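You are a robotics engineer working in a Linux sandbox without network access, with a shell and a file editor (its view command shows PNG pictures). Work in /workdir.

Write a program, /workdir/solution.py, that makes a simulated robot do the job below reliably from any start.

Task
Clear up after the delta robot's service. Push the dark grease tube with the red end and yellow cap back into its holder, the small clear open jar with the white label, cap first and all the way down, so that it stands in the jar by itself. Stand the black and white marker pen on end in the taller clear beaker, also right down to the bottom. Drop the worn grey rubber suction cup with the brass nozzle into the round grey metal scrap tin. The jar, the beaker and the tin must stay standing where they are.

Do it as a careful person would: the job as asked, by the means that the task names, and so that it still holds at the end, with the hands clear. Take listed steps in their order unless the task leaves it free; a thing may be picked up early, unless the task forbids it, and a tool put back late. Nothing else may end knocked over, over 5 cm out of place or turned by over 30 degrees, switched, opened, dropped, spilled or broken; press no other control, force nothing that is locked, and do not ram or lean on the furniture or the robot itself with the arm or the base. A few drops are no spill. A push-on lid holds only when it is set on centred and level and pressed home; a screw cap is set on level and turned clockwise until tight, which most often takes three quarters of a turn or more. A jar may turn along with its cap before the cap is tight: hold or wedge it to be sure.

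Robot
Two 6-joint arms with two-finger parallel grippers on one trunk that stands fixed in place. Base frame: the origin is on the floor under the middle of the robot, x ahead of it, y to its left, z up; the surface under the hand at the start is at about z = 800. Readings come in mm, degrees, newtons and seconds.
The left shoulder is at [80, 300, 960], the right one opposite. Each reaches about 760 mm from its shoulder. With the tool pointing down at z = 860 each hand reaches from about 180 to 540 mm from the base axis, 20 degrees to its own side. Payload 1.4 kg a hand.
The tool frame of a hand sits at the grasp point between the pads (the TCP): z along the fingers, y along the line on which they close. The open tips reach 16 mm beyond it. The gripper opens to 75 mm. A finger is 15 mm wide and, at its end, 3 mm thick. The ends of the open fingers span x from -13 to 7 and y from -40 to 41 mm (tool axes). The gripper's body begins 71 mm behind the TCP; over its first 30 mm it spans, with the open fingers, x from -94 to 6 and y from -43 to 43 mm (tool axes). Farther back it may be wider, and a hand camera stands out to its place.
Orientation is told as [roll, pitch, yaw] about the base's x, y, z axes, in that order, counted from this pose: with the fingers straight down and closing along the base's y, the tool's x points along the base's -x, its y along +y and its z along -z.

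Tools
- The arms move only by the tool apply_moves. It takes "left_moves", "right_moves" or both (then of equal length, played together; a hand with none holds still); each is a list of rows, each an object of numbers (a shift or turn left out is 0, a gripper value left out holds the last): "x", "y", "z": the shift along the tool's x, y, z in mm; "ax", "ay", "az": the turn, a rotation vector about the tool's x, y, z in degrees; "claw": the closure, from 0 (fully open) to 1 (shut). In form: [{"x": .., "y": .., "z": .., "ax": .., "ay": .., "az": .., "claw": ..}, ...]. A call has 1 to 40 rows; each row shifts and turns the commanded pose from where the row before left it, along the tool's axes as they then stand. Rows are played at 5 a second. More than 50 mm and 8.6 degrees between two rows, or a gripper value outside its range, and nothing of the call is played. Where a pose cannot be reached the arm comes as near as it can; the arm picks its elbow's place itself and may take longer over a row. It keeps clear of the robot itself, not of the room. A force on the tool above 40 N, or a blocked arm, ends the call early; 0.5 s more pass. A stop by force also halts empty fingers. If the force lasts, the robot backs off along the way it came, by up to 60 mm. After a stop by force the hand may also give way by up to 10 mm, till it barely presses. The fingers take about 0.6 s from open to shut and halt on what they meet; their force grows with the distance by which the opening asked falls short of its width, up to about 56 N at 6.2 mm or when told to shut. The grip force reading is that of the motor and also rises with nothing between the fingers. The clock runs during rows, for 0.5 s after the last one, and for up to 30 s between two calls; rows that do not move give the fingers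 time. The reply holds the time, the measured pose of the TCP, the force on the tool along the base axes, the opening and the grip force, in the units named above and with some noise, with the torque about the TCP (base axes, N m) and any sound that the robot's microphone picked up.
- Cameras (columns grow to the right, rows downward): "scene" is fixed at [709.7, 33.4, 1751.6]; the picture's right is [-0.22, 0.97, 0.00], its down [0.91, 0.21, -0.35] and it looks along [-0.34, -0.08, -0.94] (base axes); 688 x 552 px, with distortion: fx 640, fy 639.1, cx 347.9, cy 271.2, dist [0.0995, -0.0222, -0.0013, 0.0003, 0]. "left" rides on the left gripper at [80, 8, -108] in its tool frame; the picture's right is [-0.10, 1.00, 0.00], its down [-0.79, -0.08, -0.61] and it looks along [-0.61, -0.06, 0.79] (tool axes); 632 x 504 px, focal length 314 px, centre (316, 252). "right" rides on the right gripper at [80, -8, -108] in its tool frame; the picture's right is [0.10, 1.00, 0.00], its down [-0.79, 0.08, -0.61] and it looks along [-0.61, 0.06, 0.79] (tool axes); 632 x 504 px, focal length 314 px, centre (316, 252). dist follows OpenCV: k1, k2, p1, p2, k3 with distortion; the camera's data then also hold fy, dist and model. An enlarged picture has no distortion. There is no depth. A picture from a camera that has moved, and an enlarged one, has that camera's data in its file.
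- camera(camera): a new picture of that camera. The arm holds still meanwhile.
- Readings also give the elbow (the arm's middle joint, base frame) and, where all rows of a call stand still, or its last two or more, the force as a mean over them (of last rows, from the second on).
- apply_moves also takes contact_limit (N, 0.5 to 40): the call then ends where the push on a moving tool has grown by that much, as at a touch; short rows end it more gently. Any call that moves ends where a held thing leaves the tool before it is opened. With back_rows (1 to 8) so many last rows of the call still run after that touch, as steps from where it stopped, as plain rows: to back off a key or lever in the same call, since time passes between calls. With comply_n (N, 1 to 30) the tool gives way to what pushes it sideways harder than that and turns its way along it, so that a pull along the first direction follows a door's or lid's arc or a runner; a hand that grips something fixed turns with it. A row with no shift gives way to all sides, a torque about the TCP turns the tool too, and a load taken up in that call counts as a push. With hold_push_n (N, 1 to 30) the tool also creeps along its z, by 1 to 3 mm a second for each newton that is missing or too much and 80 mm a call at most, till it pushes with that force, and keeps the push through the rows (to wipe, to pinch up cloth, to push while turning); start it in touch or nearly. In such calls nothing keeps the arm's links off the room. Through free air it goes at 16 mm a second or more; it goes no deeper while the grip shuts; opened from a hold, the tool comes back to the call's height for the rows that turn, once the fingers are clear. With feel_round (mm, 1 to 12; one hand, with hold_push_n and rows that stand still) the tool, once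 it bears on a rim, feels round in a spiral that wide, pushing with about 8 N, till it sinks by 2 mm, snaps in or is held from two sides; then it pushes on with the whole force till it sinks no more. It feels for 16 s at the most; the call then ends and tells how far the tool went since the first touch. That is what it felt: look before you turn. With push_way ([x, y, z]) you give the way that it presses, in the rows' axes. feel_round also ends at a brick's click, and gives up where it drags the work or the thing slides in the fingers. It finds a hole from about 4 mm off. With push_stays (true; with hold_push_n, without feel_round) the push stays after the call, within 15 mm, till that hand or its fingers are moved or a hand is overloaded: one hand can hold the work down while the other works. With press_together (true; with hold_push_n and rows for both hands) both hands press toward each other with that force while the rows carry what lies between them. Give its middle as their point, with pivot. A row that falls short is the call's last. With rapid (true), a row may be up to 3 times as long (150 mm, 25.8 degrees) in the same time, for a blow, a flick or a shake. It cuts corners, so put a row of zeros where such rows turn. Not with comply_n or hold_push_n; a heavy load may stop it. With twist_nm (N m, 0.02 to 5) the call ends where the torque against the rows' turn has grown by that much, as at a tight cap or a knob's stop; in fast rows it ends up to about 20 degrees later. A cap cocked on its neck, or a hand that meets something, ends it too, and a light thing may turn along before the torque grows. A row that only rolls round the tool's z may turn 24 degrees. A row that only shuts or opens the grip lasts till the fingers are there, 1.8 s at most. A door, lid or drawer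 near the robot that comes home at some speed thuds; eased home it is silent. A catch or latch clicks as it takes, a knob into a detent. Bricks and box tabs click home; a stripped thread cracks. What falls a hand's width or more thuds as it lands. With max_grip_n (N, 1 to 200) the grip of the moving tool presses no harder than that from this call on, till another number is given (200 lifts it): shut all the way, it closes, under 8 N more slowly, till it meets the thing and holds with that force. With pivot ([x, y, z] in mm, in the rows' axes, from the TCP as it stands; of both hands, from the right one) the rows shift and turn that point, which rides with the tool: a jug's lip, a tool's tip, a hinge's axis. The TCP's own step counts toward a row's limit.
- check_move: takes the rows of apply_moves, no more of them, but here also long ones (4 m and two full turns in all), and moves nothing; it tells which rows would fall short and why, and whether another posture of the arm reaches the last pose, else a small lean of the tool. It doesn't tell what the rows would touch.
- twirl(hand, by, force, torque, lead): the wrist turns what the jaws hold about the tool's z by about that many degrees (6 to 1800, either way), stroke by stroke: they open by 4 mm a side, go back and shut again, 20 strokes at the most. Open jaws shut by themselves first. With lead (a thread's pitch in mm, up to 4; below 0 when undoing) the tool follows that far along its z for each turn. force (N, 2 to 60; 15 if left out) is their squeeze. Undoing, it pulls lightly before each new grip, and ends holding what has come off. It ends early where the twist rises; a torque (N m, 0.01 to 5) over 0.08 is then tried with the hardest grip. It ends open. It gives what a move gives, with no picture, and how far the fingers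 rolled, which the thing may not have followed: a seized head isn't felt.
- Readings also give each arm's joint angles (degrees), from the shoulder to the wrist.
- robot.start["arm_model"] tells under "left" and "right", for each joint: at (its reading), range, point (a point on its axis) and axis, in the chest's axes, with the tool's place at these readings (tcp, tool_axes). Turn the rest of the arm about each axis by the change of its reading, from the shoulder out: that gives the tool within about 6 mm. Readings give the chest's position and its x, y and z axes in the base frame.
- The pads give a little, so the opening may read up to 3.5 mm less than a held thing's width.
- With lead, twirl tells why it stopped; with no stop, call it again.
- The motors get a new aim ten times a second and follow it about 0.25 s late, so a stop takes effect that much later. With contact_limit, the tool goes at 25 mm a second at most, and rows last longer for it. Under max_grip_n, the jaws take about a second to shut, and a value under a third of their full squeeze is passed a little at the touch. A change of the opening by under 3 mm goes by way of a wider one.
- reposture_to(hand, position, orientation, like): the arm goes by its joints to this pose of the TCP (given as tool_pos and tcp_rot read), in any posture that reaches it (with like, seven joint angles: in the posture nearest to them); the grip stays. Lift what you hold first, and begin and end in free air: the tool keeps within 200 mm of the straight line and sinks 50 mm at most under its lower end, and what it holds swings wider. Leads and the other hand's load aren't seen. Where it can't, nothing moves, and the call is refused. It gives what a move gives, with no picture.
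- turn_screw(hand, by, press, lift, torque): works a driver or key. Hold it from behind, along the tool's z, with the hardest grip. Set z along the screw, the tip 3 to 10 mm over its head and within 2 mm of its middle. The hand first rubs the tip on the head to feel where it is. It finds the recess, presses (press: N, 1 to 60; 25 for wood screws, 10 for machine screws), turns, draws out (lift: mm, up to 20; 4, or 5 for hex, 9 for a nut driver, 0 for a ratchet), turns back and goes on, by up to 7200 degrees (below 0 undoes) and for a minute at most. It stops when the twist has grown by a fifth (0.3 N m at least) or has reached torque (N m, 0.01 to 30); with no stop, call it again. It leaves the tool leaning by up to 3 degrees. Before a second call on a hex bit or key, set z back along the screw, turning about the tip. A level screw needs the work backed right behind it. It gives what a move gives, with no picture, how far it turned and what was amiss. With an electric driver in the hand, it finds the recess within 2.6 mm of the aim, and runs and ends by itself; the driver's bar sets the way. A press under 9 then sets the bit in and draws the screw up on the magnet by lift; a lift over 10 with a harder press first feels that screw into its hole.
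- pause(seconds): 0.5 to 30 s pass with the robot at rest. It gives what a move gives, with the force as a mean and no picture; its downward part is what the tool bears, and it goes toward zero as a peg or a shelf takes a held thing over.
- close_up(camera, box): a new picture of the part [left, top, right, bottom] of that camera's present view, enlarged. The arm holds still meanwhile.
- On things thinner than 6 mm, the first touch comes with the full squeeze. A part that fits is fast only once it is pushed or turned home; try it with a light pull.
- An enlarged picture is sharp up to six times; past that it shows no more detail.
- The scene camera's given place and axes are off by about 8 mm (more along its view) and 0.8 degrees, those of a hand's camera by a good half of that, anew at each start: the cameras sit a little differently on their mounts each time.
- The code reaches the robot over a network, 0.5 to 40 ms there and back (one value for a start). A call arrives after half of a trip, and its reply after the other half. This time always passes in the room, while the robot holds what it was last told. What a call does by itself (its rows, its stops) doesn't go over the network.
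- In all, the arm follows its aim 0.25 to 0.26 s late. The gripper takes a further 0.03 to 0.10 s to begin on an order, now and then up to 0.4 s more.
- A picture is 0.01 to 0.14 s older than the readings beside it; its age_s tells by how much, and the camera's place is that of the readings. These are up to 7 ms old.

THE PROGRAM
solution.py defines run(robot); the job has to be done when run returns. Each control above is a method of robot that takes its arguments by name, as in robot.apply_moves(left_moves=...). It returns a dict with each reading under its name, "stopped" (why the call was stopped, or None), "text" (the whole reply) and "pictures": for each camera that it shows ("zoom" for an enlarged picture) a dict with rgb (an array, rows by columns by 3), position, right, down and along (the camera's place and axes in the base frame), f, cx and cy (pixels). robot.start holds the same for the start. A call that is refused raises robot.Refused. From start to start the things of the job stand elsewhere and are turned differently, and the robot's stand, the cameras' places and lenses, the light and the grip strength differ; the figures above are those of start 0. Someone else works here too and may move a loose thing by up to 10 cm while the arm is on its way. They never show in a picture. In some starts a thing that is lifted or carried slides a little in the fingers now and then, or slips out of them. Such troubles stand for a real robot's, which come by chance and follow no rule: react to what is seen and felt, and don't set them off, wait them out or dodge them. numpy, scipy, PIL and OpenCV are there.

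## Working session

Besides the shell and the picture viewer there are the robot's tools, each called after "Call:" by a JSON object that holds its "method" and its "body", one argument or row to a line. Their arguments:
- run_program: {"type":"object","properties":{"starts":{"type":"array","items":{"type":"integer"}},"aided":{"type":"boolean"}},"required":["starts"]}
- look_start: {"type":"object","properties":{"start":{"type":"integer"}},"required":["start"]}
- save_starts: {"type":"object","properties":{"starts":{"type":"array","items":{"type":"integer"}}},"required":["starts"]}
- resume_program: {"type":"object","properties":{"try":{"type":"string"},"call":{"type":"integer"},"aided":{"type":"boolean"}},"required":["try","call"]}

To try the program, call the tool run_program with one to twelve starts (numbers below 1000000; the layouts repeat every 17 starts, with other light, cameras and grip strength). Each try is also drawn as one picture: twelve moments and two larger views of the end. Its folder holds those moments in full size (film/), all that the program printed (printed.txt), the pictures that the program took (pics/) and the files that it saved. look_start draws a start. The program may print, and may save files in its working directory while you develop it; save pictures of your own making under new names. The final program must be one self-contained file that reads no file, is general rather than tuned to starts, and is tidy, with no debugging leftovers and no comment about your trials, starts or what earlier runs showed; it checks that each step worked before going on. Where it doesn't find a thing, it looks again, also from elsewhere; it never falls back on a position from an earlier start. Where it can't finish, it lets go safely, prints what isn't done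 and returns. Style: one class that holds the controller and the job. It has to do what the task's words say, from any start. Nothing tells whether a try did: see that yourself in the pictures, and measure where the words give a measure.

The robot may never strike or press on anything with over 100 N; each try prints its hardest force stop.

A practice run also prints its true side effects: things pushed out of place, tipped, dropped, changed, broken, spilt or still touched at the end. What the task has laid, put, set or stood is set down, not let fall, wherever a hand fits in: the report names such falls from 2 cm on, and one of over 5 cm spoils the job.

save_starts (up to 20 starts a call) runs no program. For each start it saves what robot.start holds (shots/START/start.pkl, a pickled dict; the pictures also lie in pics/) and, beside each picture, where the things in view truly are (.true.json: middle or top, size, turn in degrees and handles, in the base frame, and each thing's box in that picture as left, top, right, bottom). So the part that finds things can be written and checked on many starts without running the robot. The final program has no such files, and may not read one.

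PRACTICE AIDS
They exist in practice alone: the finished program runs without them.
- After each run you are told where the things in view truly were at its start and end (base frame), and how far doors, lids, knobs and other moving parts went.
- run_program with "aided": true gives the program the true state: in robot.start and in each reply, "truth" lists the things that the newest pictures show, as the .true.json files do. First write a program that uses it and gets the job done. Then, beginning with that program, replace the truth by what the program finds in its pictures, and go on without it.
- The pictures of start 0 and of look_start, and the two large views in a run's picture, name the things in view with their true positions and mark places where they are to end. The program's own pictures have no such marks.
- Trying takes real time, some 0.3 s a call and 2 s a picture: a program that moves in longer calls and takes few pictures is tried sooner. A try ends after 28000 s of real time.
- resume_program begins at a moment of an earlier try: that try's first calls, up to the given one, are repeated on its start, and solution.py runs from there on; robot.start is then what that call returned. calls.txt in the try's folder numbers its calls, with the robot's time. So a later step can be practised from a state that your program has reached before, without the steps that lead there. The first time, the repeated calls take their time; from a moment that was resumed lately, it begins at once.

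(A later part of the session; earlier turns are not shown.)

```bash
cd /workdir && cat src/p3.py src/p4.py
```

```text
# Arms

def motions(arm, angles):
    """How each link has moved from where the arm's model has it, at these joint angles."""
    links = around(arm.points, turned((angles - arm.at)[..., None] * arm.axes))
    for joint in range(1, 6):
        links[..., joint, :, :] = links[..., joint - 1, :, :] @ links[..., joint, :, :]
    return links


def tool_at(arm, angles):
    return motions(arm, angles)[..., 5, :, :] @ arm.tool


def make_arm(model, chest):
    """The six real joints of an arm, restated with the tool straight down so that all axes lie along the base's."""
    at, limits, points, axes = (np.delete(np.array(model[key], float), 2, 0) for key in ("at", "range", "point", "axis"))
    axes_of_tool = Rotation.from_matrix(np.transpose(model["tool_axes"])).as_matrix()
    arm = Record(at=at, points=points + chest, axes=unit(axes), tool=frame(axes_of_tool, np.add(model["tcp"], chest)))
    square = np.array([0, 30, 90, 60, 90, 0.0])
    links = motions(arm, square)
    points = apply(links, arm.points[:, None])[:, 0]
    points[4:] = points[5, 0], points[0, 1], points[4, 2]
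    return Record(at=square, points=points, axes=np.round((links[:, :3, :3] @ arm.axes[..., None])[..., 0]),
                  tool=links[5] @ arm.tool, limits=limits)


def solve(arm, poses):
    """The joint angles, elbow up, that bring the tool to these poses."""
    motion = poses @ inv(arm.tool)
    wrist = apply(motion, arm.points[5]) - arm.points[0]
    swing = np.degrees(np.arctan2(wrist[..., 1], wrist[..., 0]))
    rest = about("z", -swing) @ motion
    tip = np.arctan2(rest[..., 0, 2], rest[..., 2, 2])
    side, roll = -np.arcsin(np.clip(rest[..., 1, 2], -1, 1)), np.arctan2(rest[..., 1, 0], rest[..., 1, 1])
    flat = (arm.points - arm.points[0]) @ [1, 0, 1j]
    upper, fore, last = np.diff(flat[1:5])
    span = np.hypot(wrist[..., 0], wrist[..., 1]) + 1j * wrist[..., 2] - last * np.exp(-1j * tip) - flat[1]
    bend = np.arccos(np.clip((abs(span) ** 2 - abs(upper) ** 2 - abs(fore) ** 2) / (2 * abs(upper * fore)), -1, 1))
    elbow = bend + np.angle(fore / upper)
    shoulder = np.angle((upper + fore * np.exp(-1j * elbow)) / span)
    turns = np.stack([np.radians(swing), shoulder, elbow, tip - shoulder - elbow, side, roll], -1)
    return arm.at + np.degrees(turns) * arm.axes.sum(1)


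def slack(arm, angles):
    """How many degrees are left to the nearest joint limit or to a nearly straight elbow."""
    straight = angles[..., 2] - arm.at[2] - np.degrees(np.angle(np.divide(*np.diff(arm.points[3:0:-1] @ [1, 0, 1j]))))
    return np.minimum(np.minimum(angles - arm.limits[:, 0], arm.limits[:, 1] - angles).min(-1), (straight - 15) / 2)


def torques(arm, angles):
    """The torque of the arm's own weight on each joint, in N m."""
    links = motions(arm, angles)
    centres = np.r_[arm.points[:1], (arm.points[1:3] + arm.points[2:4]) / 2, arm.points[4:], [apply(arm.tool, [-40, 0, -85])]]
    centres, points = (apply(links, p[:, None])[:, 0] / 1000 for p in (centres, arm.points))
    weights = np.outer([0, 1.4, 1.0, 0.45, 0.4, 0.7], -9.81 * UP)
    return np.array([np.cross(centres[j:] - points[j], weights[j:]).sum(0) @ links[j, :3, :3] @ arm.axes[j] for j in range(6)])


def hand_parts(gap):
    """The convex parts of a hand in its tool frame, each as balls (x, y, z, radius)."""
    parts = []
    for side in (1, -1):
        rods = [np.linspace((tip, 3, 13, 3), (root, 12, -60, 12), 8) for tip, root in ((4, -5), (0, -28), (-2, -50), (-3, -72))]
        parts.append((np.concatenate(rods) + [0, gap / 2, 0, 0]) * [1, side, 1, 1])
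    body = [(x, y, -88, 20) for x in (-13, -44, -74) for y in (-32, 0, 32)]
    motor, stalk = [(-44, 0, -125, 35), (-44, 0, -167, 38)], np.linspace((5, 0, -128, 11), (62, 0, -118, 11), 4)
    return parts + [np.array(part, float) for part in (body, motor, stalk, [(84, 0, -113, 20)])]


def placed(pose, balls):
    centres = apply(pose, balls[..., :3])
    return np.concatenate([centres, np.broadcast_to(balls[..., 3:], centres.shape[:-1] + (1,))], -1)


def arm_parts(arm, angles, gap):
    """The convex parts of an arm and its hand in the base frame."""
    links = motions(arm, angles)
    parts = [placed(links[..., 5, :, :] @ arm.tool, part) for part in hand_parts(gap)]
    for joint, count in ((1, 5), (2, 7), (3, 2)):
        rod = np.c_[np.linspace(arm.points[joint], arm.points[joint + 1], count), np.full(count, 40)]
        parts.append(placed(links[..., joint, :, :], rod))
    return parts


# Grasps

# Mean and deviation of each arm's errors: its camera's mount, its foot, its joints' zeros, their give under
# the arm's weight (degrees for each N m), and the play of the tool, which changes as the arm moves.
ARM_ERRORS = {
    "mount": (np.zeros(6), [2.7, 2.7, 6, 0.35, 0.35, 0.35]),
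    "foot": ([0, 0, 0, 0, -0.5, 0], [6, 6, 6, 0.7, 0.7, 0.6]),
    "zeros": (np.zeros(6), [0.3, 0.8, 1.7, 1.7, 1.7, 1.7]),
    "give": ([0, 0.04, 0.06, 0.2, 0.65, 0], [0.01, 0.1, 0.12, 0.3, 0.45, 0.4]),
    "play": (np.zeros(6), [2, 2, 2, 0.25, 0.25, 0.25]),
}
SCENE_ERRORS = [9, 9, 18, 0.9, 0.9, 0.9]
# Where along its axis a thing may be held, and with what force.
HOLDS = {"tube": (105,), "pen": (18, 117), "cup": (24,)}
SQUEEZE = {"tube": 25, "pen": 30, "cup": 25}
# How a thing may lean and how far over its holder's floor it may be let go, and how much the fingers then open.
SETTINGS = {"tube": ((0,), (0,)), "pen": ((-15, -7, 0, 7, 15), (0,)), "cup": (range(-90, 91, 10), (12, 22, 34, 46, 60))}
RELEASE = {"tube": 30, "pen": 24, "cup": 14}
STANDOFF, HOVER, PRESS = 70, 25, 3
MAP_CORNER, MAP_CELL = np.array([320, -600]), 4
# The least score of a match that is believed.
GOOD = {"tube": 0.42, "pen": 0.55, "cup": 0.45, "jar": 0.4, "beaker": 0.6, "tin": 0.38}


def headings_for(name, pose):
    """The headings from which level fingers close squarely on a thing."""
    if abs(pose[2, 2]) < 0.8:
        return bearing(pose[:3, 2]) + np.array([0, 180])
    return bearing(pose[:3, 0]) + np.arange(0, 360, 90) if name == "tube" else np.arange(0, 360, 15)


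def grasp_pose(name, pose, heading, pitch, hold):
    """The tool round a thing, hold mm along its axis, with the fingertips just off what it rests on."""
    tool = shifted(apply(pose, np.multiply.outer(hold, UP))) @ pointing(heading, pitch)
    tips = apply(tool, [[6, 0, 15], [-4, 0, 15]])[..., 2].min(-1)
    short = np.maximum(max(lowest(name, pose), TABLE) + 2 - tips, 0) / np.cos(np.radians(pitch))
    return backed(tool, short)


def width_in(name, held):
    """The width between the pads of a thing that lies at this pose in the tool frame."""
    z, wide, thick = profile(name)
    back = inv(held)
    wide, thick = (np.interp(back[2, 3], z, half) for half in (wide, thick))
    return 40.0 if name == "cup" else 2 * np.hypot(wide * back[0, 1], thick * back[1, 1])


def backed(pose, distance):
    return pose @ shifted(np.multiply.outer(distance, -UP))


def raised(pose, height):
    return shifted(np.multiply.outer(height, UP)) @ pose


def withdrawn(tool):
    return raised(backed(tool, 55), 12)


def centred(held):
    """A thing's pose in the tool frame once the fingers have drawn it squarely between them."""
    crossing = apply(held, UP * inv(held)[2, 3])
    squared = turned(np.degrees(np.cross(held[:3, 2], unit(held[:3, 2] * [1, 0, 1]))))
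    return shifted([0, -crossing[1], 0]) @ around(crossing, squared) @ held


def foot_of(name, held):
    """The end of a held thing that goes down first, and the way up from it, in the tool frame."""
    if name == "pen" and inv(held)[2, 3] < length(name) / 2:
        return apply(held, UP * length(name)), -held[:3, 2]
    return apply(held, middle(name) * (name == "cup")), held[:3, 2]


def setting_pose(name, held, holder, heading, lean, drop):
    """The tool that holds a thing, leaning by lean, drop mm over the middle of its holder's floor."""
    foot, up = foot_of(name, held)
    ahead = unit(np.cross([0, 1, 0], up))
    tool = about("z", heading) @ about("y", lean) @ frame(np.array([ahead, np.cross(up, ahead), up]))
    place = holder[:3, 3] - apply(tool, foot)
    place[..., 2] = holder[2, 3] + FLOOR + drop - lowest(name, tool @ held)
    return shifted(place) @ tool


def poses_inside(name, holder):
    """The poses that a thing may take in its holder, and the deviations round them."""
    ways = about("z", np.arange(0, 360, 45))
    if name == "tube":
        poses, deviations = about("z", np.arange(0, 180, 30)), (4, 4, 1, 4, 4, 10)
    elif name == "pen":
        poses = np.r_[np.eye(4)[None], ways @ shifted([-11, 0, 3]) @ about("y", 21)]
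        poses, deviations = np.r_[poses, poses @ around(middle(name), about("x", 180))], (6, 6, 1, 5, 5, 1)
    else:
        poses = np.r_[np.eye(4)[None], ways @ about("x", 103), ways[::2] @ about("x", 150)] @ shifted(-middle(name))
        poses, deviations = raised(poses, 3 - lowest(name, poses)), (8, 8, 3, 12, 12, 12)
    return shifted(holder[:3, 3] + UP * FLOOR) @ poses, deviations


def lies_inside(name, pose, holder):
    """Whether a thing at this pose is down in its holder: the tube on its cap, the pen on end."""
    ends = apply(pose, np.outer([0, length(name)], UP)) - holder[:3, 3]
    foot = ends.mean(0) if name == "cup" else ends[ends[:, 2].argmin() * (name == "pen")]
    down = lowest(name, pose) - holder[2, 3] < FLOOR + 15
    return down and np.linalg.norm(foot[:2]) < profile(HOLDERS[name])[1, 0] - 5 and (name == "cup" or abs(pose[2, 2]) > 0.8)


def crowding(room):
    """The cost of little clearance."""
    return np.maximum(22 - room, 0) ** 2 / 15


def other_hand(hand):
    return "left" if hand == "right" else "right"


def grid(*choices):
    return [axis.ravel() for axis in np.meshgrid(*choices)]


def hulls(marked):
    """The filled hulls of the large patches in a map, leaving out what reaches the table's near edge."""
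    filled = np.zeros(marked.shape, np.uint8)
    contours = cv2.findContours(marked.astype(np.uint8), cv2.RETR_EXTERNAL, cv2.CHAIN_APPROX_SIMPLE)[0]
    for hull in map(cv2.convexHull, contours):
        if hull[:, 0, 1].min() > 5 and cv2.contourArea(hull) > 200:
            cv2.fillConvexPoly(filled, hull, 1)
    return filled


def clutter_in(view, camera, things):
    """The distances to what else stands on the table, as (height, map): low coloured trays, and all that has edges."""
    x, y = MAP_CORNER[:, None, None] + MAP_CELL * np.mgrid[:150, :300]
    view = Record(**{**vars(view), "free": cv2.erode(view.free, np.ones((7, 7)))})
    for name, pose in things.items():
        cover(view, placed(inv(camera) @ pose, filling(name)), 16)
    smooth = cv2.GaussianBlur(view.rgb, (0, 0), 1)
    red, green, blue = np.moveaxis(smooth, 2, 0)
    coloured = (red > 1.6 * green + 0.05) | (blue > 1.12 * green + 0.05)
    sharp = cv2.morphologyEx(np.log(smooth.mean(2) + 0.1), cv2.MORPH_GRADIENT, np.ones((3, 3))) > 0.16
    marks = np.dstack([coloured, sharp]).astype(np.uint8) * view.free[..., None]

    def level(height):
        where = pixels(view, apply(inv(camera), np.stack([x, y, np.full(x.shape, TABLE + height)], -1)))
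        seen = cv2.remap(marks, where.astype(np.float32), None, cv2.INTER_NEAREST)
        trays = hulls(cv2.morphologyEx(seen[..., 0], cv2.MORPH_OPEN, np.ones((3, 3))))
        return trays, hulls(cv2.morphologyEx(seen[..., 1], cv2.MORPH_CLOSE, np.ones((3, 3))) > cv2.dilate(trays, np.ones((9, 9))))

    footprints = {32: level(25)[0], 72: level(0)[1] & level(65)[1]}
    return [(height, MAP_CELL * (np.minimum(cv2.distanceTransform(1 - footprint, cv2.DIST_L2, 5), 100) - 1))
            for height, footprint in footprints.items()]


class Job:
    """The controller: what it knows of the robot and the things, how it looks and moves, and the job itself."""

    def __init__(self, robot):
        self.robot = robot
        start = robot.start
        self.arms = {hand: make_arm(start["arm_model"][hand], np.array(start["chest position"])) for hand in HANDS}
        blocks = {"scene": (np.zeros(6), SCENE_ERRORS), **{name: (np.zeros(6), np.ones(6)) for name in SHAPES},
                  **{(hand, part): errors for hand in HANDS for part, errors in ARM_ERRORS.items()}}
        self.slots = {key: slice(6 * i, 6 * i + 6) for i, key in enumerate(blocks)}
        self.state = np.concatenate([mean for mean, _ in blocks.values()])
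        self.doubt = np.diag(np.concatenate([deviation for _, deviation in blocks.values()]) ** 2)
        self.things, self.put_away, self.clutter, self.reading, self.gap = {}, set(), [], {}, {}
        self.read(start)
        self.aim = dict(self.reading)
        self.lenses = {camera: make_view(picture) for camera, picture in start["pictures"].items()}
        self.mounts = {hand: inv(self.reading[hand]) @ self.lenses[hand].given for hand in HANDS}

    # What is believed

    def read(self, reply):
        for hand in HANDS:
            turn = Rotation.from_euler("xyz", reply[hand + "_tcp_rot"], degrees=True).as_matrix() @ DOWNWARD
            reading = frame(turn, reply[hand + "_tool_pos"])
            shift, angle = apart(self.reading.get(hand, reading), reading)
            kept, slot = np.exp(-shift / 150 - angle / 40), self.slots[hand, "play"]
            self.state[slot] *= kept
            self.doubt[slot] *= kept
            self.doubt[:, slot] *= kept
            self.doubt[slot, slot] += np.diag(np.square(ARM_ERRORS["play"][1])) * (1 - kept ** 2)
            self.reading[hand], self.gap[hand] = reading, reply[hand + "_finger_gap"]

    def tool(self, hand, state=None, reading=None):
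        """Where the tool truly is when it reads so."""
        arm, state = self.arms[hand], self.state if state is None else state
        foot, zeros, give, play = (state[..., self.slots[hand, part]] for part in ("foot", "zeros", "give", "play"))
        angles = solve(arm, self.reading[hand] if reading is None else reading)
        bent = tool_at(arm, angles + zeros + give * torques(arm, angles))
        return around(arm.points[0], twist(foot)) @ bent @ twist(play)

    def reading_for(self, hand, pose):
        reading = pose
        for _ in range(3):
            reading = reading @ inv(self.tool(hand, reading=reading)) @ pose
        return reading

    def camera(self, camera, state=None):
        state = self.state if state is None else state
        if camera == "scene":
            return self.lenses[camera].given @ twist(state[..., self.slots[camera]])
        return self.tool(camera, state) @ self.mounts[camera] @ twist(state[..., self.slots[camera, "mount"]])

    def pose(self, name, state=None):
        state = self.state if state is None else state
        thing = self.things[name]
        pose = thing.pose @ around(middle(name), twist(state[..., self.slots[name]]))
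        return self.tool(thing.hand, state) @ pose if thing.hand else pose

    def in_camera(self, camera, name, state):
        pose = self.tool(camera, state) if name == "fingers" else self.pose(name, state)
        return inv(self.camera(camera, state)) @ pose

    def load(self, hand):
        """The name of what this hand holds and its pose in the tool frame, or None."""
        for name, thing in self.things.items():
            if thing.hand == hand:
                return name, inv(self.tool(hand)) @ self.pose(name)
        return None

    def own_axes(self, name, pose, deviations):
        """The covariance, in a thing's own axes, of deviations along and about the axes that its pose is given in."""
        axes = np.kron(np.eye(2), pose[:3, :3])
        doubt = axes.T * np.square(deviations) @ axes
        if name != "tube":
            doubt[5], doubt[:, 5], doubt[5, 5] = 0, 0, 0.01
        return doubt

    def believe(self, name, pose, deviations, hand=None):
        """Starts afresh on a thing; a held thing's pose is given in its hand's tool frame."""
        slot = self.slots[name]
        self.things[name] = Record(pose=pose, hand=hand)
        self.state[slot], self.doubt[slot], self.doubt[:, slot] = 0, 0, 0
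        self.loosen(name, deviations)

    def loosen(self, name, deviations):
        slot = self.slots[name]
        self.doubt[slot, slot] += self.own_axes(name, self.things[name].pose, deviations)

    def linearise(self, view, name, pose, state):
        """How a thing should lie off this pose in a camera, how that varies with the state, and its covariance."""
        probes = state + 0.01 * np.eye(len(state) + 1, len(state), -1)
        offsets = untwist(around(-middle(name), inv(pose) @ self.in_camera(view.camera, name, probes)))
        slopes = (offsets[1:] - offsets[0]).T / 0.01
        unmodelled = np.eye(6) * 0.01 if name == "fingers" else np.eye(6) * 0.12 + sight_doubt(name, pose)
        return offsets[0], slopes, slopes @ self.doubt @ slopes.T + unmodelled

    def absorb(self, view, name, found, gate=30):
        """Takes a match into the filter, unless it is too far from what is believed."""
        state = self.state
        for _ in range(3):
            offset, slopes, spread = self.linearise(view, name, found.pose, state)
            offset = offset + slopes @ (self.state - state)
            firmness = np.linalg.inv(spread)
            left = np.linalg.inv(found.firmness + firmness)
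            change = left @ (found.pull - found.firmness @ offset)
            gain = self.doubt @ slopes.T @ firmness
            state = self.state + gain @ change
        if change @ firmness @ change + (offset + change) @ found.firmness @ (offset + change) > gate:
            return False
        self.state, self.doubt = state, self.doubt - gain @ (spread - left) @ gain.T
        self.doubt = (self.doubt + self.doubt.T) / 2
        return True

    # Looking

    def picture(self, camera, name=None):
        """A new view, enlarged round a thing if one is named, with the robot masked out."""
        if name:
            lens, centre = self.lenses[camera], apply(self.in_camera(camera, name, self.state), middle(name))
            size = np.array(lens.free.shape[::-1])
            half = size / 2 * np.clip((extent(name) + 40) * lens.f / max(centre[2], 1) / (size[1] / 2), 0.2, 1)
            spot = np.clip(pixels(lens, centre), half, size - half)
            box = [int(edge) for edge in np.r_[spot - half, spot + half]]
            view = make_view(self.robot.close_up(camera=camera, box=box)["pictures"]["zoom"])
        else:
            view = make_view(self.robot.camera(camera=camera)["pictures"][camera])
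        return self.masked(view, camera)

    def masked(self, view, camera):
        view.camera = camera
        if camera in HANDS:
            self.reading[camera] = view.given @ inv(self.mounts[camera])
        for hand, arm in self.arms.items():
            tool = self.tool(hand)
            if hand == camera:
                parts = [placed(tool, part) for part in hand_parts(self.gap[hand])[:4]]
            else:
                parts = arm_parts(arm, solve(arm, tool), self.gap[hand])
            for part in parts:
                cover(view, placed(inv(self.camera(camera)), part), 1 if hand == camera else 6)
        return view

    def screens(self, view, name):
        """The other things, which may hide this one, as (name, pose in the camera's axes)."""
        back = inv(self.camera(view.camera))
        return [(other, back @ self.pose(other)) for other in self.things if other not in (name, "beaker")]

    def fit(self, view, name, leeway=None):
        """Matches a thing round where it is believed to be, with more leeway if given."""
        expected = self.in_camera(view.camera, name, self.state)
        spread = self.linearise(view, name, expected, self.state)[2]
        if leeway is not None:
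            spread = spread + self.own_axes(name, self.things[name].pose, leeway)
        return match(view, name, expected, spread, [] if name == "fingers" else self.screens(view, name))

    def learn(self, view, skip=()):
        """Refines the beliefs from all things that show clearly in a view, the clearest first."""
        fits = {name: self.fit(view, name) for name in self.things if name not in skip}
        clear = [name for name, found in fits.items() if found.seen > 0.5 and found.score > GOOD[name] + 0.05]
        for name in sorted(clear, key=lambda name: -fits[name].seen * (fits[name].score - GOOD[name])):
            self.absorb(view, name, fits[name], gate=20)

    def check(self, view, name):
        """Tells whether a thing is "there", has "moved" a little, is "gone", or is "hidden" in this view."""
        leeway = (8, 1, 8, 2, 10, 2) if self.things[name].hand else (12, 12, 0.5, 0.5, 0.5, 8)
        near, wide = self.fit(view, name), self.fit(view, name, leeway)
        better = wide.seen > 0.35 and wide.score > max(near.score + 0.1, GOOD[name] + 0.05)
        if not better and near.seen > 0.25 and near.score > GOOD[name] and self.absorb(view, name, near):
            return "there"
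        if wide.seen > 0.35 and wide.score > GOOD[name] + 0.05:
            self.loosen(name, np.multiply(leeway, 2))
            self.absorb(view, name, wide, gate=np.inf)
            return "moved"
        return "gone" if near.seen > 0.6 else "hidden"

    def candidates(self, view, name, poses, deviations):
        """Matches a thing round each of these poses; gives the poses found that are plausible, best first."""
        camera, screens, ranked = self.camera(view.camera), self.screens(view, name), []
        for pose in poses:
            expected = inv(camera) @ pose
            found = match(view, name, expected, self.own_axes(name, pose, deviations) + sight_doubt(name, expected), screens)
            if found.seen > 0.35 and found.score > GOOD[name] * 0.8:
                ranked.append((found.score * found.seen ** 0.3, camera @ found.pose))
        return sorted(ranked, key=lambda entry: -entry[0])

    def confirm(self, camera, name, pose, deviations):
        """Believes a thing to be at a pose if an enlarged picture bears that out."""
        self.believe(name, pose, deviations)
        view = self.picture(camera, name)
        expected = self.in_camera(camera, name, self.state)
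        doubt = self.own_axes(name, pose, np.minimum(deviations, (4, 4, 4, 8, 8, 8))) + sight_doubt(name, expected)
        found = match(view, name, expected, doubt, self.screens(view, name))
        if found.seen > 0.35 and found.score > GOOD[name] and self.absorb(view, name, found, gate=np.inf):
            return True
        del self.things[name]
        return False

    def find(self, view, name):
        """Searches the whole workspace in a view for a thing at rest."""
        self.things.pop(name, None)
        camera, ranked = self.camera(view.camera), []
        others = [apply(self.pose(other), middle(other)) for other in self.things]
        for poses in resting(name):
            places = [pose for pose in sweep(view, camera, name, poses)
                      if all(np.linalg.norm((apply(pose, middle(name)) - other)[:2]) > 25 for other in others)]
            ranked += self.candidates(view, name, places, (2, 2, 0.3, 0.7, 0.7, 7))
            if ranked and max(score for score, _ in ranked) > GOOD[name] + 0.15:
                break
        for _, pose in sorted(ranked, key=lambda entry: -entry[0])[:3]:
            level = 0.3 if abs(pose[2, 2]) > 0.95 or name == "pen" else 5
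            if self.confirm(view.camera, name, settled(name, pose), (40, 40, level, level, level, 10)):
                return True
        return False
```

```bash
cd /workdir && cat src/p5.py; cat devtail.py; cat build.sh
```

```text
    def look(self, camera, *names):
        """Takes a picture, learns from it, and tells for each named thing what check does."""
        view = self.picture(camera)
        self.learn(view, skip=names)
        return [self.check(view, name) for name in names]

    def search(self, name, view):
        """Looks for a thing in a view of the scene, then in a new one, then from each free hand held over the table."""
        if self.find(view, name) or self.find(self.picture("scene"), name):
            return True
        for hand, side in HANDS.items():
            if not self.load(hand):
                for heading in (45, 15):
                    self.travel(hand, shifted([400, side * (300 - 5 * heading), 1070]) @ pointing(-side * heading, 30), FULL_GAP)
                    view = self.picture(hand)
                    self.learn(view)
                    if self.find(view, name):
                        break
                self.park(hand)
                if name in self.things or self.find(self.picture("scene"), name):
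                    return True
        return False

    def survey(self, *needed):
        """Brings the things on the table up to date; the needed ones have to be found."""
        view = self.picture("scene")
        loose = [name for name in ("jar", "tin", "cup", "pen", "tube", "beaker") if name not in self.put_away]
        for name in loose:
            if name not in self.things or not self.things[name].hand and self.check(view, name) == "gone":
                self.find(view, name)
        for name in needed:
            if name not in self.things and not self.search(name, view):
                raise RuntimeError(f"the {name} is not to be seen")
        self.clutter = clutter_in(view, self.camera("scene"), {name: self.pose(name) for name in self.things})

    def is_inside(self, name):
        """Whether a thing is seen down in its holder."""
        holder = HOLDERS[name]
        poses, deviations = poses_inside(name, self.pose(holder))
        before = self.things.pop(name, None)
        for camera in ("scene", *HANDS):
            view = self.picture(camera, holder)
            for score, pose in self.candidates(view, name, poses, deviations)[:1]:
                if score > GOOD[name] and lies_inside(name, pose, self.pose(holder)):
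                    self.believe(name, pose, (3, 3, 3, 3, 3, 3))
                    return True
        if before:
            self.things[name] = before
        return False

    # Moving

    def room(self, hand, tools, gap, load=None):
        """The clearance of an arm and its load at these tool poses; a degree of slack in the joints counts as 2 mm."""
        arm = self.arms[hand]
        angles = solve(arm, tools)
        room = 2 * slack(arm, angles - self.state[self.slots[hand, "zeros"]])
        reached = room > 0
        if not reached.any():
            return room
        parts = arm_parts(arm, angles[reached], gap)
        if load:
            parts.append(placed(tools[reached] @ load[1], filling(load[0])))
        balls = np.concatenate(parts, -2)
        points, (x, y, z, radii) = balls[..., :3], np.moveaxis(balls, -1, 0)
        clear = np.minimum(z - TABLE + 12 * (radii < 6), np.hypot(np.maximum(430 - x, 0), np.maximum(430 - abs(y), 0)))
        for name, thing in self.things.items():
            if thing.hand != hand:
                clear = np.minimum(clear, distance_to(name, apply(inv(self.pose(name)), points)))
        for height, distances in self.clutter:
            cells = np.clip((points[..., :2] - MAP_CORNER) // MAP_CELL, 0, np.subtract(distances.shape, 1)).astype(int)
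            beside = np.maximum(distances[cells[..., 0], cells[..., 1]], 0)
            clear = np.minimum(clear, np.hypot(beside, np.maximum(z - TABLE - height, 0)))
        other = self.tool(other_hand(hand))
        for centre, radius in (([-10, 0, -20], 60), ([-44, 0, -110], 85), ([84, 0, -113], 35)):
            clear = np.minimum(clear, np.linalg.norm(points - apply(other, centre), axis=-1) - radius)
        room[reached] = np.minimum(room[reached], (clear - radii).min(-1))
        return room

    def play(self, hand, aims, gap=None, rest=1, **options):
        """Sends the arm through these aims; gives why it stopped early, or None."""
        steps = untwist(inv(np.stack([self.aim[hand], *aims])[:-1]) @ aims)
        rows = [dict(zip(("x", "y", "z", "ax", "ay", "az"), step.tolist())) for step in steps] + [{} for _ in range(rest)]
        if gap is not None:
            rows[0]["claw"] = float(np.clip(1 - gap / FULL_GAP, 0, 1))
        for first in range(0, len(rows), 40):
            reply = self.robot.apply_moves(**{hand + "_moves": rows[first:first + 40]}, **options)
            self.read(reply)
            if reply["stopped"]:
                self.aim[hand] = self.reading[hand]
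                return reply["stopped"]
        self.aim[hand] = aims[-1]
        return None

    def follow(self, hand, path, pace, gap=None, exact=True):
        """Takes the tool along true poses at pace mm a row, then corrects for the soft joints if it has to be exact."""
        wanted = self.reading_for(hand, path[-1])
        shifts, angles = apart(path[:-1], path[1:])
        way = np.r_[0, np.cumsum(np.maximum(shifts, 5 * angles) + 1e-6)]
        lead = inv(self.reading[hand]) @ self.aim[hand] if way[-1] < 120 else np.eye(4)
        aims = path @ between(inv(path[0]) @ self.aim[hand], inv(path[-1]) @ wanted @ lead, way / way[-1])
        ramp = np.minimum(np.arange(1, way[-1] // pace + 3), 2.5)
        marks = np.cumsum(np.minimum(ramp, ramp[::-1]))
        places = np.interp(marks / marks[-1] * way[-1], way, np.arange(len(way)))
        before = np.minimum(places.astype(int), len(way) - 2)
        stopped = self.play(hand, aims[before] @ twist((places - before)[:, None] * untwist(inv(aims[before]) @ aims[before + 1])), gap)
        for _ in range(3 if exact else 0):
            shift, angle = apart(self.reading[hand], wanted)
            if stopped or shift < 1.2 and angle < 0.8 or shift > 20 or angle > 6:
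                break
            stopped = self.play(hand, (self.aim[hand] @ inv(self.reading[hand]) @ wanted)[None])
        if stopped or apart(self.reading[hand], wanted)[0] > 20:
            raise RuntimeError(f"the {hand} arm did not get where it should: {stopped or 'it fell short'}")

    def go(self, hand, goal, pace=12, **options):
        self.follow(hand, between(self.tool(hand), goal, np.array([0, 1])), pace, **options)

    def travel(self, hand, goal, gap=None):
        """Goes to a pose by the shortest of many arcs that keeps clear of everything."""
        arm, load, shares = self.arms[hand], self.load(hand), np.linspace(0, 1, 33)
        ends = np.stack([self.tool(hand), goal])
        line = tool_at(arm, np.linspace(*solve(arm, ends), len(shares)))
        line = line @ between(*(inv(line[[0, -1]]) @ ends), shares)
        width = self.gap[hand] if load else max(self.gap[hand], gap or 0)
        first, last = self.room(hand, ends, width, load)
        wanted = np.minimum(np.minimum(first + 100 * shares, last + 100 * (1 - shares)) - 2, 28)
        early, late, back, aside = grid(*[(0, 30, 70, 130, 200)] * 2, (0, -50, -120), (0, -90, 90))
        order = np.argsort(early + late + 1.5 * abs(back) + 2 * abs(aside))
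        humps = 6.75 * np.stack([shares * (1 - shares) ** 2, shares ** 2 * (1 - shares)])
        best = np.inf, None
        for batch in np.array_split(order, 9):
            level = np.multiply.outer(np.c_[back, aside][batch], humps.sum(0) / 1.69)
            paths = shifted(np.stack([level[:, 0], level[:, 1], np.c_[early, late][batch] @ humps], -1)) @ line
            lacks = np.maximum(wanted - self.room(hand, paths, width, load), 0).max(1).round()
            best = min(best, (lacks.min(), paths[lacks.argmin()]), key=lambda entry: entry[0])
            if best[0] == 0:
                break
        if best[0] > 18:
            raise RuntimeError(f"there is no clear way for the {hand} arm")
        self.follow(hand, best[1], 18 if load else 28, gap, exact=False)

    def park(self, hand):
        """Takes a hand out of the way, to where its camera overlooks the table."""
        goal = shifted([255, 280 * HANDS[hand], 1000]) @ pointing(-35 * HANDS[hand], 42)
        if apart(self.tool(hand), goal)[0] > 25:
            self.travel(hand, goal, None if self.load(hand) else FULL_GAP)

    def set_gap(self, hand, gap, force=200):
        self.play(hand, self.aim[hand][None], gap, rest=3, max_grip_n=force)

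    # The job

    def settings(self, hand, name, held):
        """The ways to set a held thing into its holder, as (cost, heading, lean, drop), cheapest first."""
        holder = self.pose(HOLDERS[name])
        heading, lean, drop = grid(np.arange(-120, 121, 10), *SETTINGS[name])
        tools = setting_pose(name, held, holder, heading, lean, drop)
        rise = length(HOLDERS[name]) + HOVER - drop
        gap = width_in(name, held) + RELEASE[name]
        room = self.room(hand, np.stack([tools, raised(tools, rise / 2), raised(tools, rise), withdrawn(tools)]), gap).min(0)
        costs = crowding(room) + 0.25 * drop + abs(lean) * (0.06 if name == "cup" else 0.5) + self.strain(hand, tools)
        return [(costs[i], heading[i], lean[i], drop[i]) for i in np.argsort(costs) if room[i] > 3]

    def strain(self, hand, tools):
        """A small cost for an arm that reaches far, or whose wrist is swung or rolled far."""
        angles = solve(self.arms[hand], tools) - self.arms[hand].at
        return 0.03 * abs(angles[..., 4]) + 0.015 * abs(angles[..., 5]) + 0.05 * np.maximum(15 - angles[..., 2], 0)

    def grasps(self, hand, name):
        """The ways to take a thing, cheapest first."""
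        pose = self.pose(name)
        heading, pitch, hold = grid(headings_for(name, pose), np.arange(-45, 61, 5), HOLDS[name])
        tools = grasp_pose(name, pose, heading, pitch, hold)
        helds = inv(tools) @ pose
        widths = np.array([width_in(name, held) for held in helds])
        gaps, room = np.minimum(widths.round() + 32, FULL_GAP), np.zeros(len(tools))
        for gap in np.unique(gaps):
            room[gaps == gap] = self.room(hand, backed(tools[gaps == gap], [[0], [25], [STANDOFF]]), gap).min(0)
        costs = crowding(room) + self.strain(hand, tools) + 0.3 * widths
        costs += 0.1 * abs(pitch - (40 if abs(pose[2, 2]) > 0.8 else 0))
        return [Record(cost=costs[i], hand=hand, heading=heading[i], pitch=pitch[i], hold=hold[i], gap=gaps[i], held=helds[i])
                for i in np.argsort(costs) if room[i] > 3]

    def choose_grasp(self, name):
        """The grasp that is cheapest together with the setting down that it allows."""
        best, onward = (np.inf, None), {}
        for grasp in sorted((grasp for hand in HANDS for grasp in self.grasps(hand, name)), key=lambda grasp: grasp.cost):
            if grasp.cost >= best[0]:
                break
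            key = grasp.hand, grasp.hold, *np.round(grasp.held[:3, 2], 2)
            if key not in onward:
                onward[key] = min(self.settings(grasp.hand, name, grasp.held), default=[np.inf])[0]
            best = min(best, (grasp.cost + onward[key], grasp), key=lambda entry: entry[0])
        if best[1] is None:
            raise RuntimeError(f"no grasp leads from the {name} to the {HOLDERS[name]}")
        return best[1]

    def grasp_now(self, name, grasp):
        """The pose of a grasp on the thing as it is now believed to lie."""
        pose = self.pose(name)
        heading = min(headings_for(name, pose), key=lambda heading: abs((heading - grasp.heading + 180) % 360 - 180))
        return grasp_pose(name, pose, heading, grasp.pitch, grasp.hold)

    def pick(self, name, grasp):
        """Closes in on a thing step by step, looking before each, takes it and lifts it."""
        hand = grasp.hand
        planned = self.grasp_now(name, grasp)
        self.travel(hand, backed(planned, STANDOFF), grasp.gap)
        for distance in (STANDOFF, 30, 0, 0):
            status, = self.look(hand, name)
            if distance == STANDOFF and status != "there":
                status, = self.look("scene", name)
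            goal = self.grasp_now(name, grasp)
            shift, angle = apart(planned, goal)
            if status == "gone" or shift > (12 if distance == 0 else 40) or angle > 15:
                raise RuntimeError(f"the {name} is no longer where it was")
            planned = goal
            if apart(self.tool(hand), backed(goal, distance))[0] > (8 if distance else 1.5):
                self.go(hand, backed(goal, distance), exact=distance < STANDOFF)
        width = width_in(name, grasp.held)
        self.set_gap(hand, width + 12)
        self.set_gap(hand, 0, SQUEEZE[name])
        if not width * 0.45 - 2 < self.gap[hand] < width + 10:
            self.set_gap(hand, grasp.gap)
            raise RuntimeError(f"the fingers did not close on the {name}")
        self.believe(name, centred(inv(self.tool(hand)) @ self.pose(name)), (2, 1, 2, 2, 3, 2), hand)
        self.go(hand, raised(self.tool(hand), 35), exact=False)

    def check_load(self, hand, name):
        """Makes sure that a thing is still held, and sees how it lies in the fingers now."""
        if self.gap[hand] < 1.5:
            del self.things[name]
            raise RuntimeError(f"the {name} has slipped out")
        self.loosen(name, (1, 0.2, 1, 0.5, 2, 0.5))
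        view = self.picture(hand)
        self.check(view, name)
        return view

    def check_holder(self, view, holder):
        """Makes sure from a hand's view and the other cameras that a holder is where it is believed to be."""
        before = self.pose(holder)
        self.learn(view, skip=[name for name, thing in self.things.items() if thing.hand or name == holder])
        statuses = [self.check(view, holder), *self.look(other_hand(view.camera), holder), *self.look("scene", holder)]
        gone = statuses[2] == "gone" or "gone" in statuses and "there" not in statuses and holder != "beaker"
        if gone or apart(before, self.pose(holder))[0] > 15:
            raise RuntimeError(f"the {holder} is no longer where it was")

    def place(self, hand, name):
        """Brings a held thing over its holder, lowers it in step by step, looking before each, and lets go."""
        holder = HOLDERS[name]
        self.check_load(hand, name)
        ways = self.settings(hand, name, self.load(hand)[1])
        if not ways:
            raise RuntimeError(f"the {name} cannot be brought into the {holder} as it is held")
        _, heading, lean, drop = ways[0]

        def target(height):
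            return setting_pose(name, self.load(hand)[1], self.pose(holder), heading, lean, height)

        rim = length(holder) - FLOOR
        self.travel(hand, target(rim + HOVER))
        for height in (rim + 8, max(rim - 25, drop), drop):
            self.check_holder(self.check_load(hand, name), holder)
            if height > rim:
                self.go(hand, target(rim + HOVER), exact=False)
            self.go(hand, target(height - PRESS * (height == 0)), pace=8, exact=height > 0)
        self.check_load(hand, name)
        self.release(hand, name)

    def release(self, hand, name):
        pose = self.pose(name)
        self.set_gap(hand, self.gap[hand] + RELEASE[name])
        self.believe(name, pose, (4, 4, 3, 5, 5, 5))
        self.go(hand, withdrawn(self.tool(hand)), exact=False)

    def recover(self):
        """Backs the hands away from whatever they are near."""
        for hand in HANDS:
            load, tool = self.load(hand), self.tool(hand)
            if load and self.gap[hand] < 1.5:
                del self.things[load[0]]
            elif load:
                self.go(hand, raised(tool, max(TABLE + 125 - lowest(load[0], self.pose(load[0])), 1)), exact=False)
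                continue
            if tool[0, 3] > 290 or tool[2, 3] < 970:
                self.go(hand, withdrawn(tool), exact=False)
            self.park(hand)

    def stow(self, name):
        """Gets one thing into its holder and sees that it is there; gives what stood in the way if that fails."""
        trouble = f"the {name} is not seen in the {HOLDERS[name]}"
        for attempt in range(6):
            try:
                if attempt:
                    self.recover()
                hand = self.things[name].hand if name in self.things else None
                self.survey(HOLDERS[name], *[name] * (not hand))
                if not hand:
                    grasp = self.choose_grasp(name)
                    hand = grasp.hand
                    self.pick(name, grasp)
                self.place(hand, name)
                self.park(hand)
                if self.is_inside(name):
                    self.put_away.add(name)
                    return None
            except (RuntimeError, self.robot.Refused) as error:
                trouble = str(error)
                print("TROUBLE", trouble)
        return trouble

    def run(self):
        for hand in HANDS:
            view = make_view(self.robot.start["pictures"][hand])
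            view.camera = hand
            found = self.fit(view, "fingers")
            if found.score > 0.5:
                self.absorb(view, "fingers", found)
        for hand in HANDS:
            self.go(hand, shifted([-100, 0, 10]) @ self.tool(hand), pace=25, exact=False)
            self.park(hand)
        self.survey()
        for hand in HANDS:
            self.look(hand)
        for name, holder in HOLDERS.items():
            trouble = self.stow(name)
            if trouble:
                print(f"Not done: the {name} is not in the {holder}: {trouble}.")


def run(robot):
    Job(robot).run()


# ---- development harness ----
import pickle as _pickle, time as _time, traceback as _tb, builtins as _b
np.set_printoptions(precision=1, suppress=True, linewidth=200)
_NAMES = {'grease tube': 'tube', 'nut jar': 'jar', 'marker pen': 'pen', 'water beaker': 'beaker', 'worn suction cup': 'cup', 'scrap tin': 'tin'}
_lines = []
def note(*a): _lines.append(' '.join(str(x) for x in a))
def print(*a):
    note('PRINT', *a); _b.print(len(_spy.log) - 1, *a)


class Spy:
    def __init__(s, robot):
        s.r = robot; s.Refused = robot.Refused; s.log = [('start', None, robot.start)]; s.truth = {}
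        s.start = robot.start; s.take(robot.start)
    def take(s, o):
        for t in o.get('truth', []):
            if t['name'] in _NAMES: s.truth[_NAMES[t['name']]] = t
    def __getattr__(s, name):
        def call(**k):
            o = getattr(s.r, name)(**k); s.take(o)
            c = dict(o); c.pop('text', None)
            if o.get('pictures'):
                c['pictures'] = {a: {**p, 'rgb': None} for a, p in o['pictures'].items()}
            s.log.append((name, k, c)); n = len(s.log) - 1
            if name == 'apply_moves':
                h = 'left' if 'left_moves' in k else 'right'
                extra = [l for l in o['text'].split('\n') if not l.startswith(('left', 'right', 'chest', 'time'))]
                note(f'#{n} move', h, len(k[h + '_moves']), 'rows t', o['time'], 'pos', np.array(o[h + '_tool_pos']), 'F', np.array(o[h + '_force']), 'gap', o[h + '_finger_gap'], o[h + '_finger_force'], o['stopped'] or '', extra or '')
            else: note(f'#{n}', name, k)
            return o
        return call


class Dev(Job):
    def err(s, name):
        t = _spy.truth.get(name)
        if t is None or name not in s.things: return ''
        p = s.pose(name)
        return f"err {apply(p, middle(name)) - t['centre']} tilt {np.degrees(np.arccos(np.clip(p[2, 2], -1, 1))):.0f}/{t['tilt']}"
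    def fit(s, view, name, leeway=None):
        f = super().fit(view, name, leeway)
        if f.seen > 0.2: s.fits = getattr(s, 'fits', []) + [f"{name}{'+' if leeway else ''} {f.score:.2f}/{f.seen:.2f}"]
        return f
    def flush(s):
        r = ' '.join(getattr(s, 'fits', [])); s.fits = []; return r
    def absorb(s, view, name, found, gate=30):
        r = super().absorb(view, name, found, gate)
        if not r: note('     gated', name)
        return r
    def learn(s, view, skip=()):
        super().learn(view, skip); note('     learn', view.camera, s.flush())
    def check(s, view, name):
        r = super().check(view, name); note('     check', view.camera, r, s.flush(), s.err(name)); return r
    def confirm(s, camera, name, pose, dev):
        r = super().confirm(camera, name, pose, dev); note('     confirm', name, r, apply(pose, middle(name)), s.err(name)); return r
    def candidates(s, view, name, poses, dev):
        r = super().candidates(view, name, poses, dev); note('     cands', name, [(round(float(a), 2), *[int(v) for v in apply(p, middle(name))]) for a, p in r[:4]]); return r
    def is_inside(s, name):
        r = super().is_inside(name); note('INSIDE', name, r, s.err(name)); return r
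    def choose_grasp(s, name):
        t = _time.process_time(); g = super().choose_grasp(name)
        note('GRASP', name, {k: (round(float(v), 1) if k != 'hand' else v) for k, v in vars(g).items() if k != 'held'}, np.array(s.settings(g.hand, name, g.held)[0]), f'{_time.process_time() - t:.1f}s'); return g
    def follow(s, hand, path, pace, *a, **k):
        try: super().follow(hand, path, pace, *a, **k)
        finally: note('     reached', hand, 'off', untwist(inv(path[-1]) @ s.tool(hand)), 'lead', untwist(inv(s.reading[hand]) @ s.aim[hand]))
    def release(s, hand, name):
        note('RELEASE', name, s.err(name), 'truth', _spy.truth.get(name, {}).get('centre'), 'holder', s.err(HOLDERS[name])); super().release(hand, name)


def run(robot):
    global _spy
    _spy = Spy(robot); t = _time.process_time()
    try:
        Dev(_spy).run()
    except Exception:
        note(_tb.format_exc()); _b.print(_tb.format_exc()[-900:])
    _b.print('calls', len(_spy.log), 'cpu', round(_time.process_time() - t))
    open('notes.txt', 'w').write('\n'.join(_lines))
    _spy.log[0] = ('start', None, {**robot.start, 'pictures': {a: {**p, 'rgb': None} for a, p in robot.start['pictures'].items()}})
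    _pickle.dump(_spy.log, open('log.pkl', 'wb'))
#!/bin/bash
cd /workdir; cat src/p1.py src/p2.py src/p3.py src/p4.py src/p5.py > solution.py
[ "$1" = final ] || cat devtail.py >> solution.py
python3 -c "import ast;ast.parse(open('/workdir/solution.py').read())"
```

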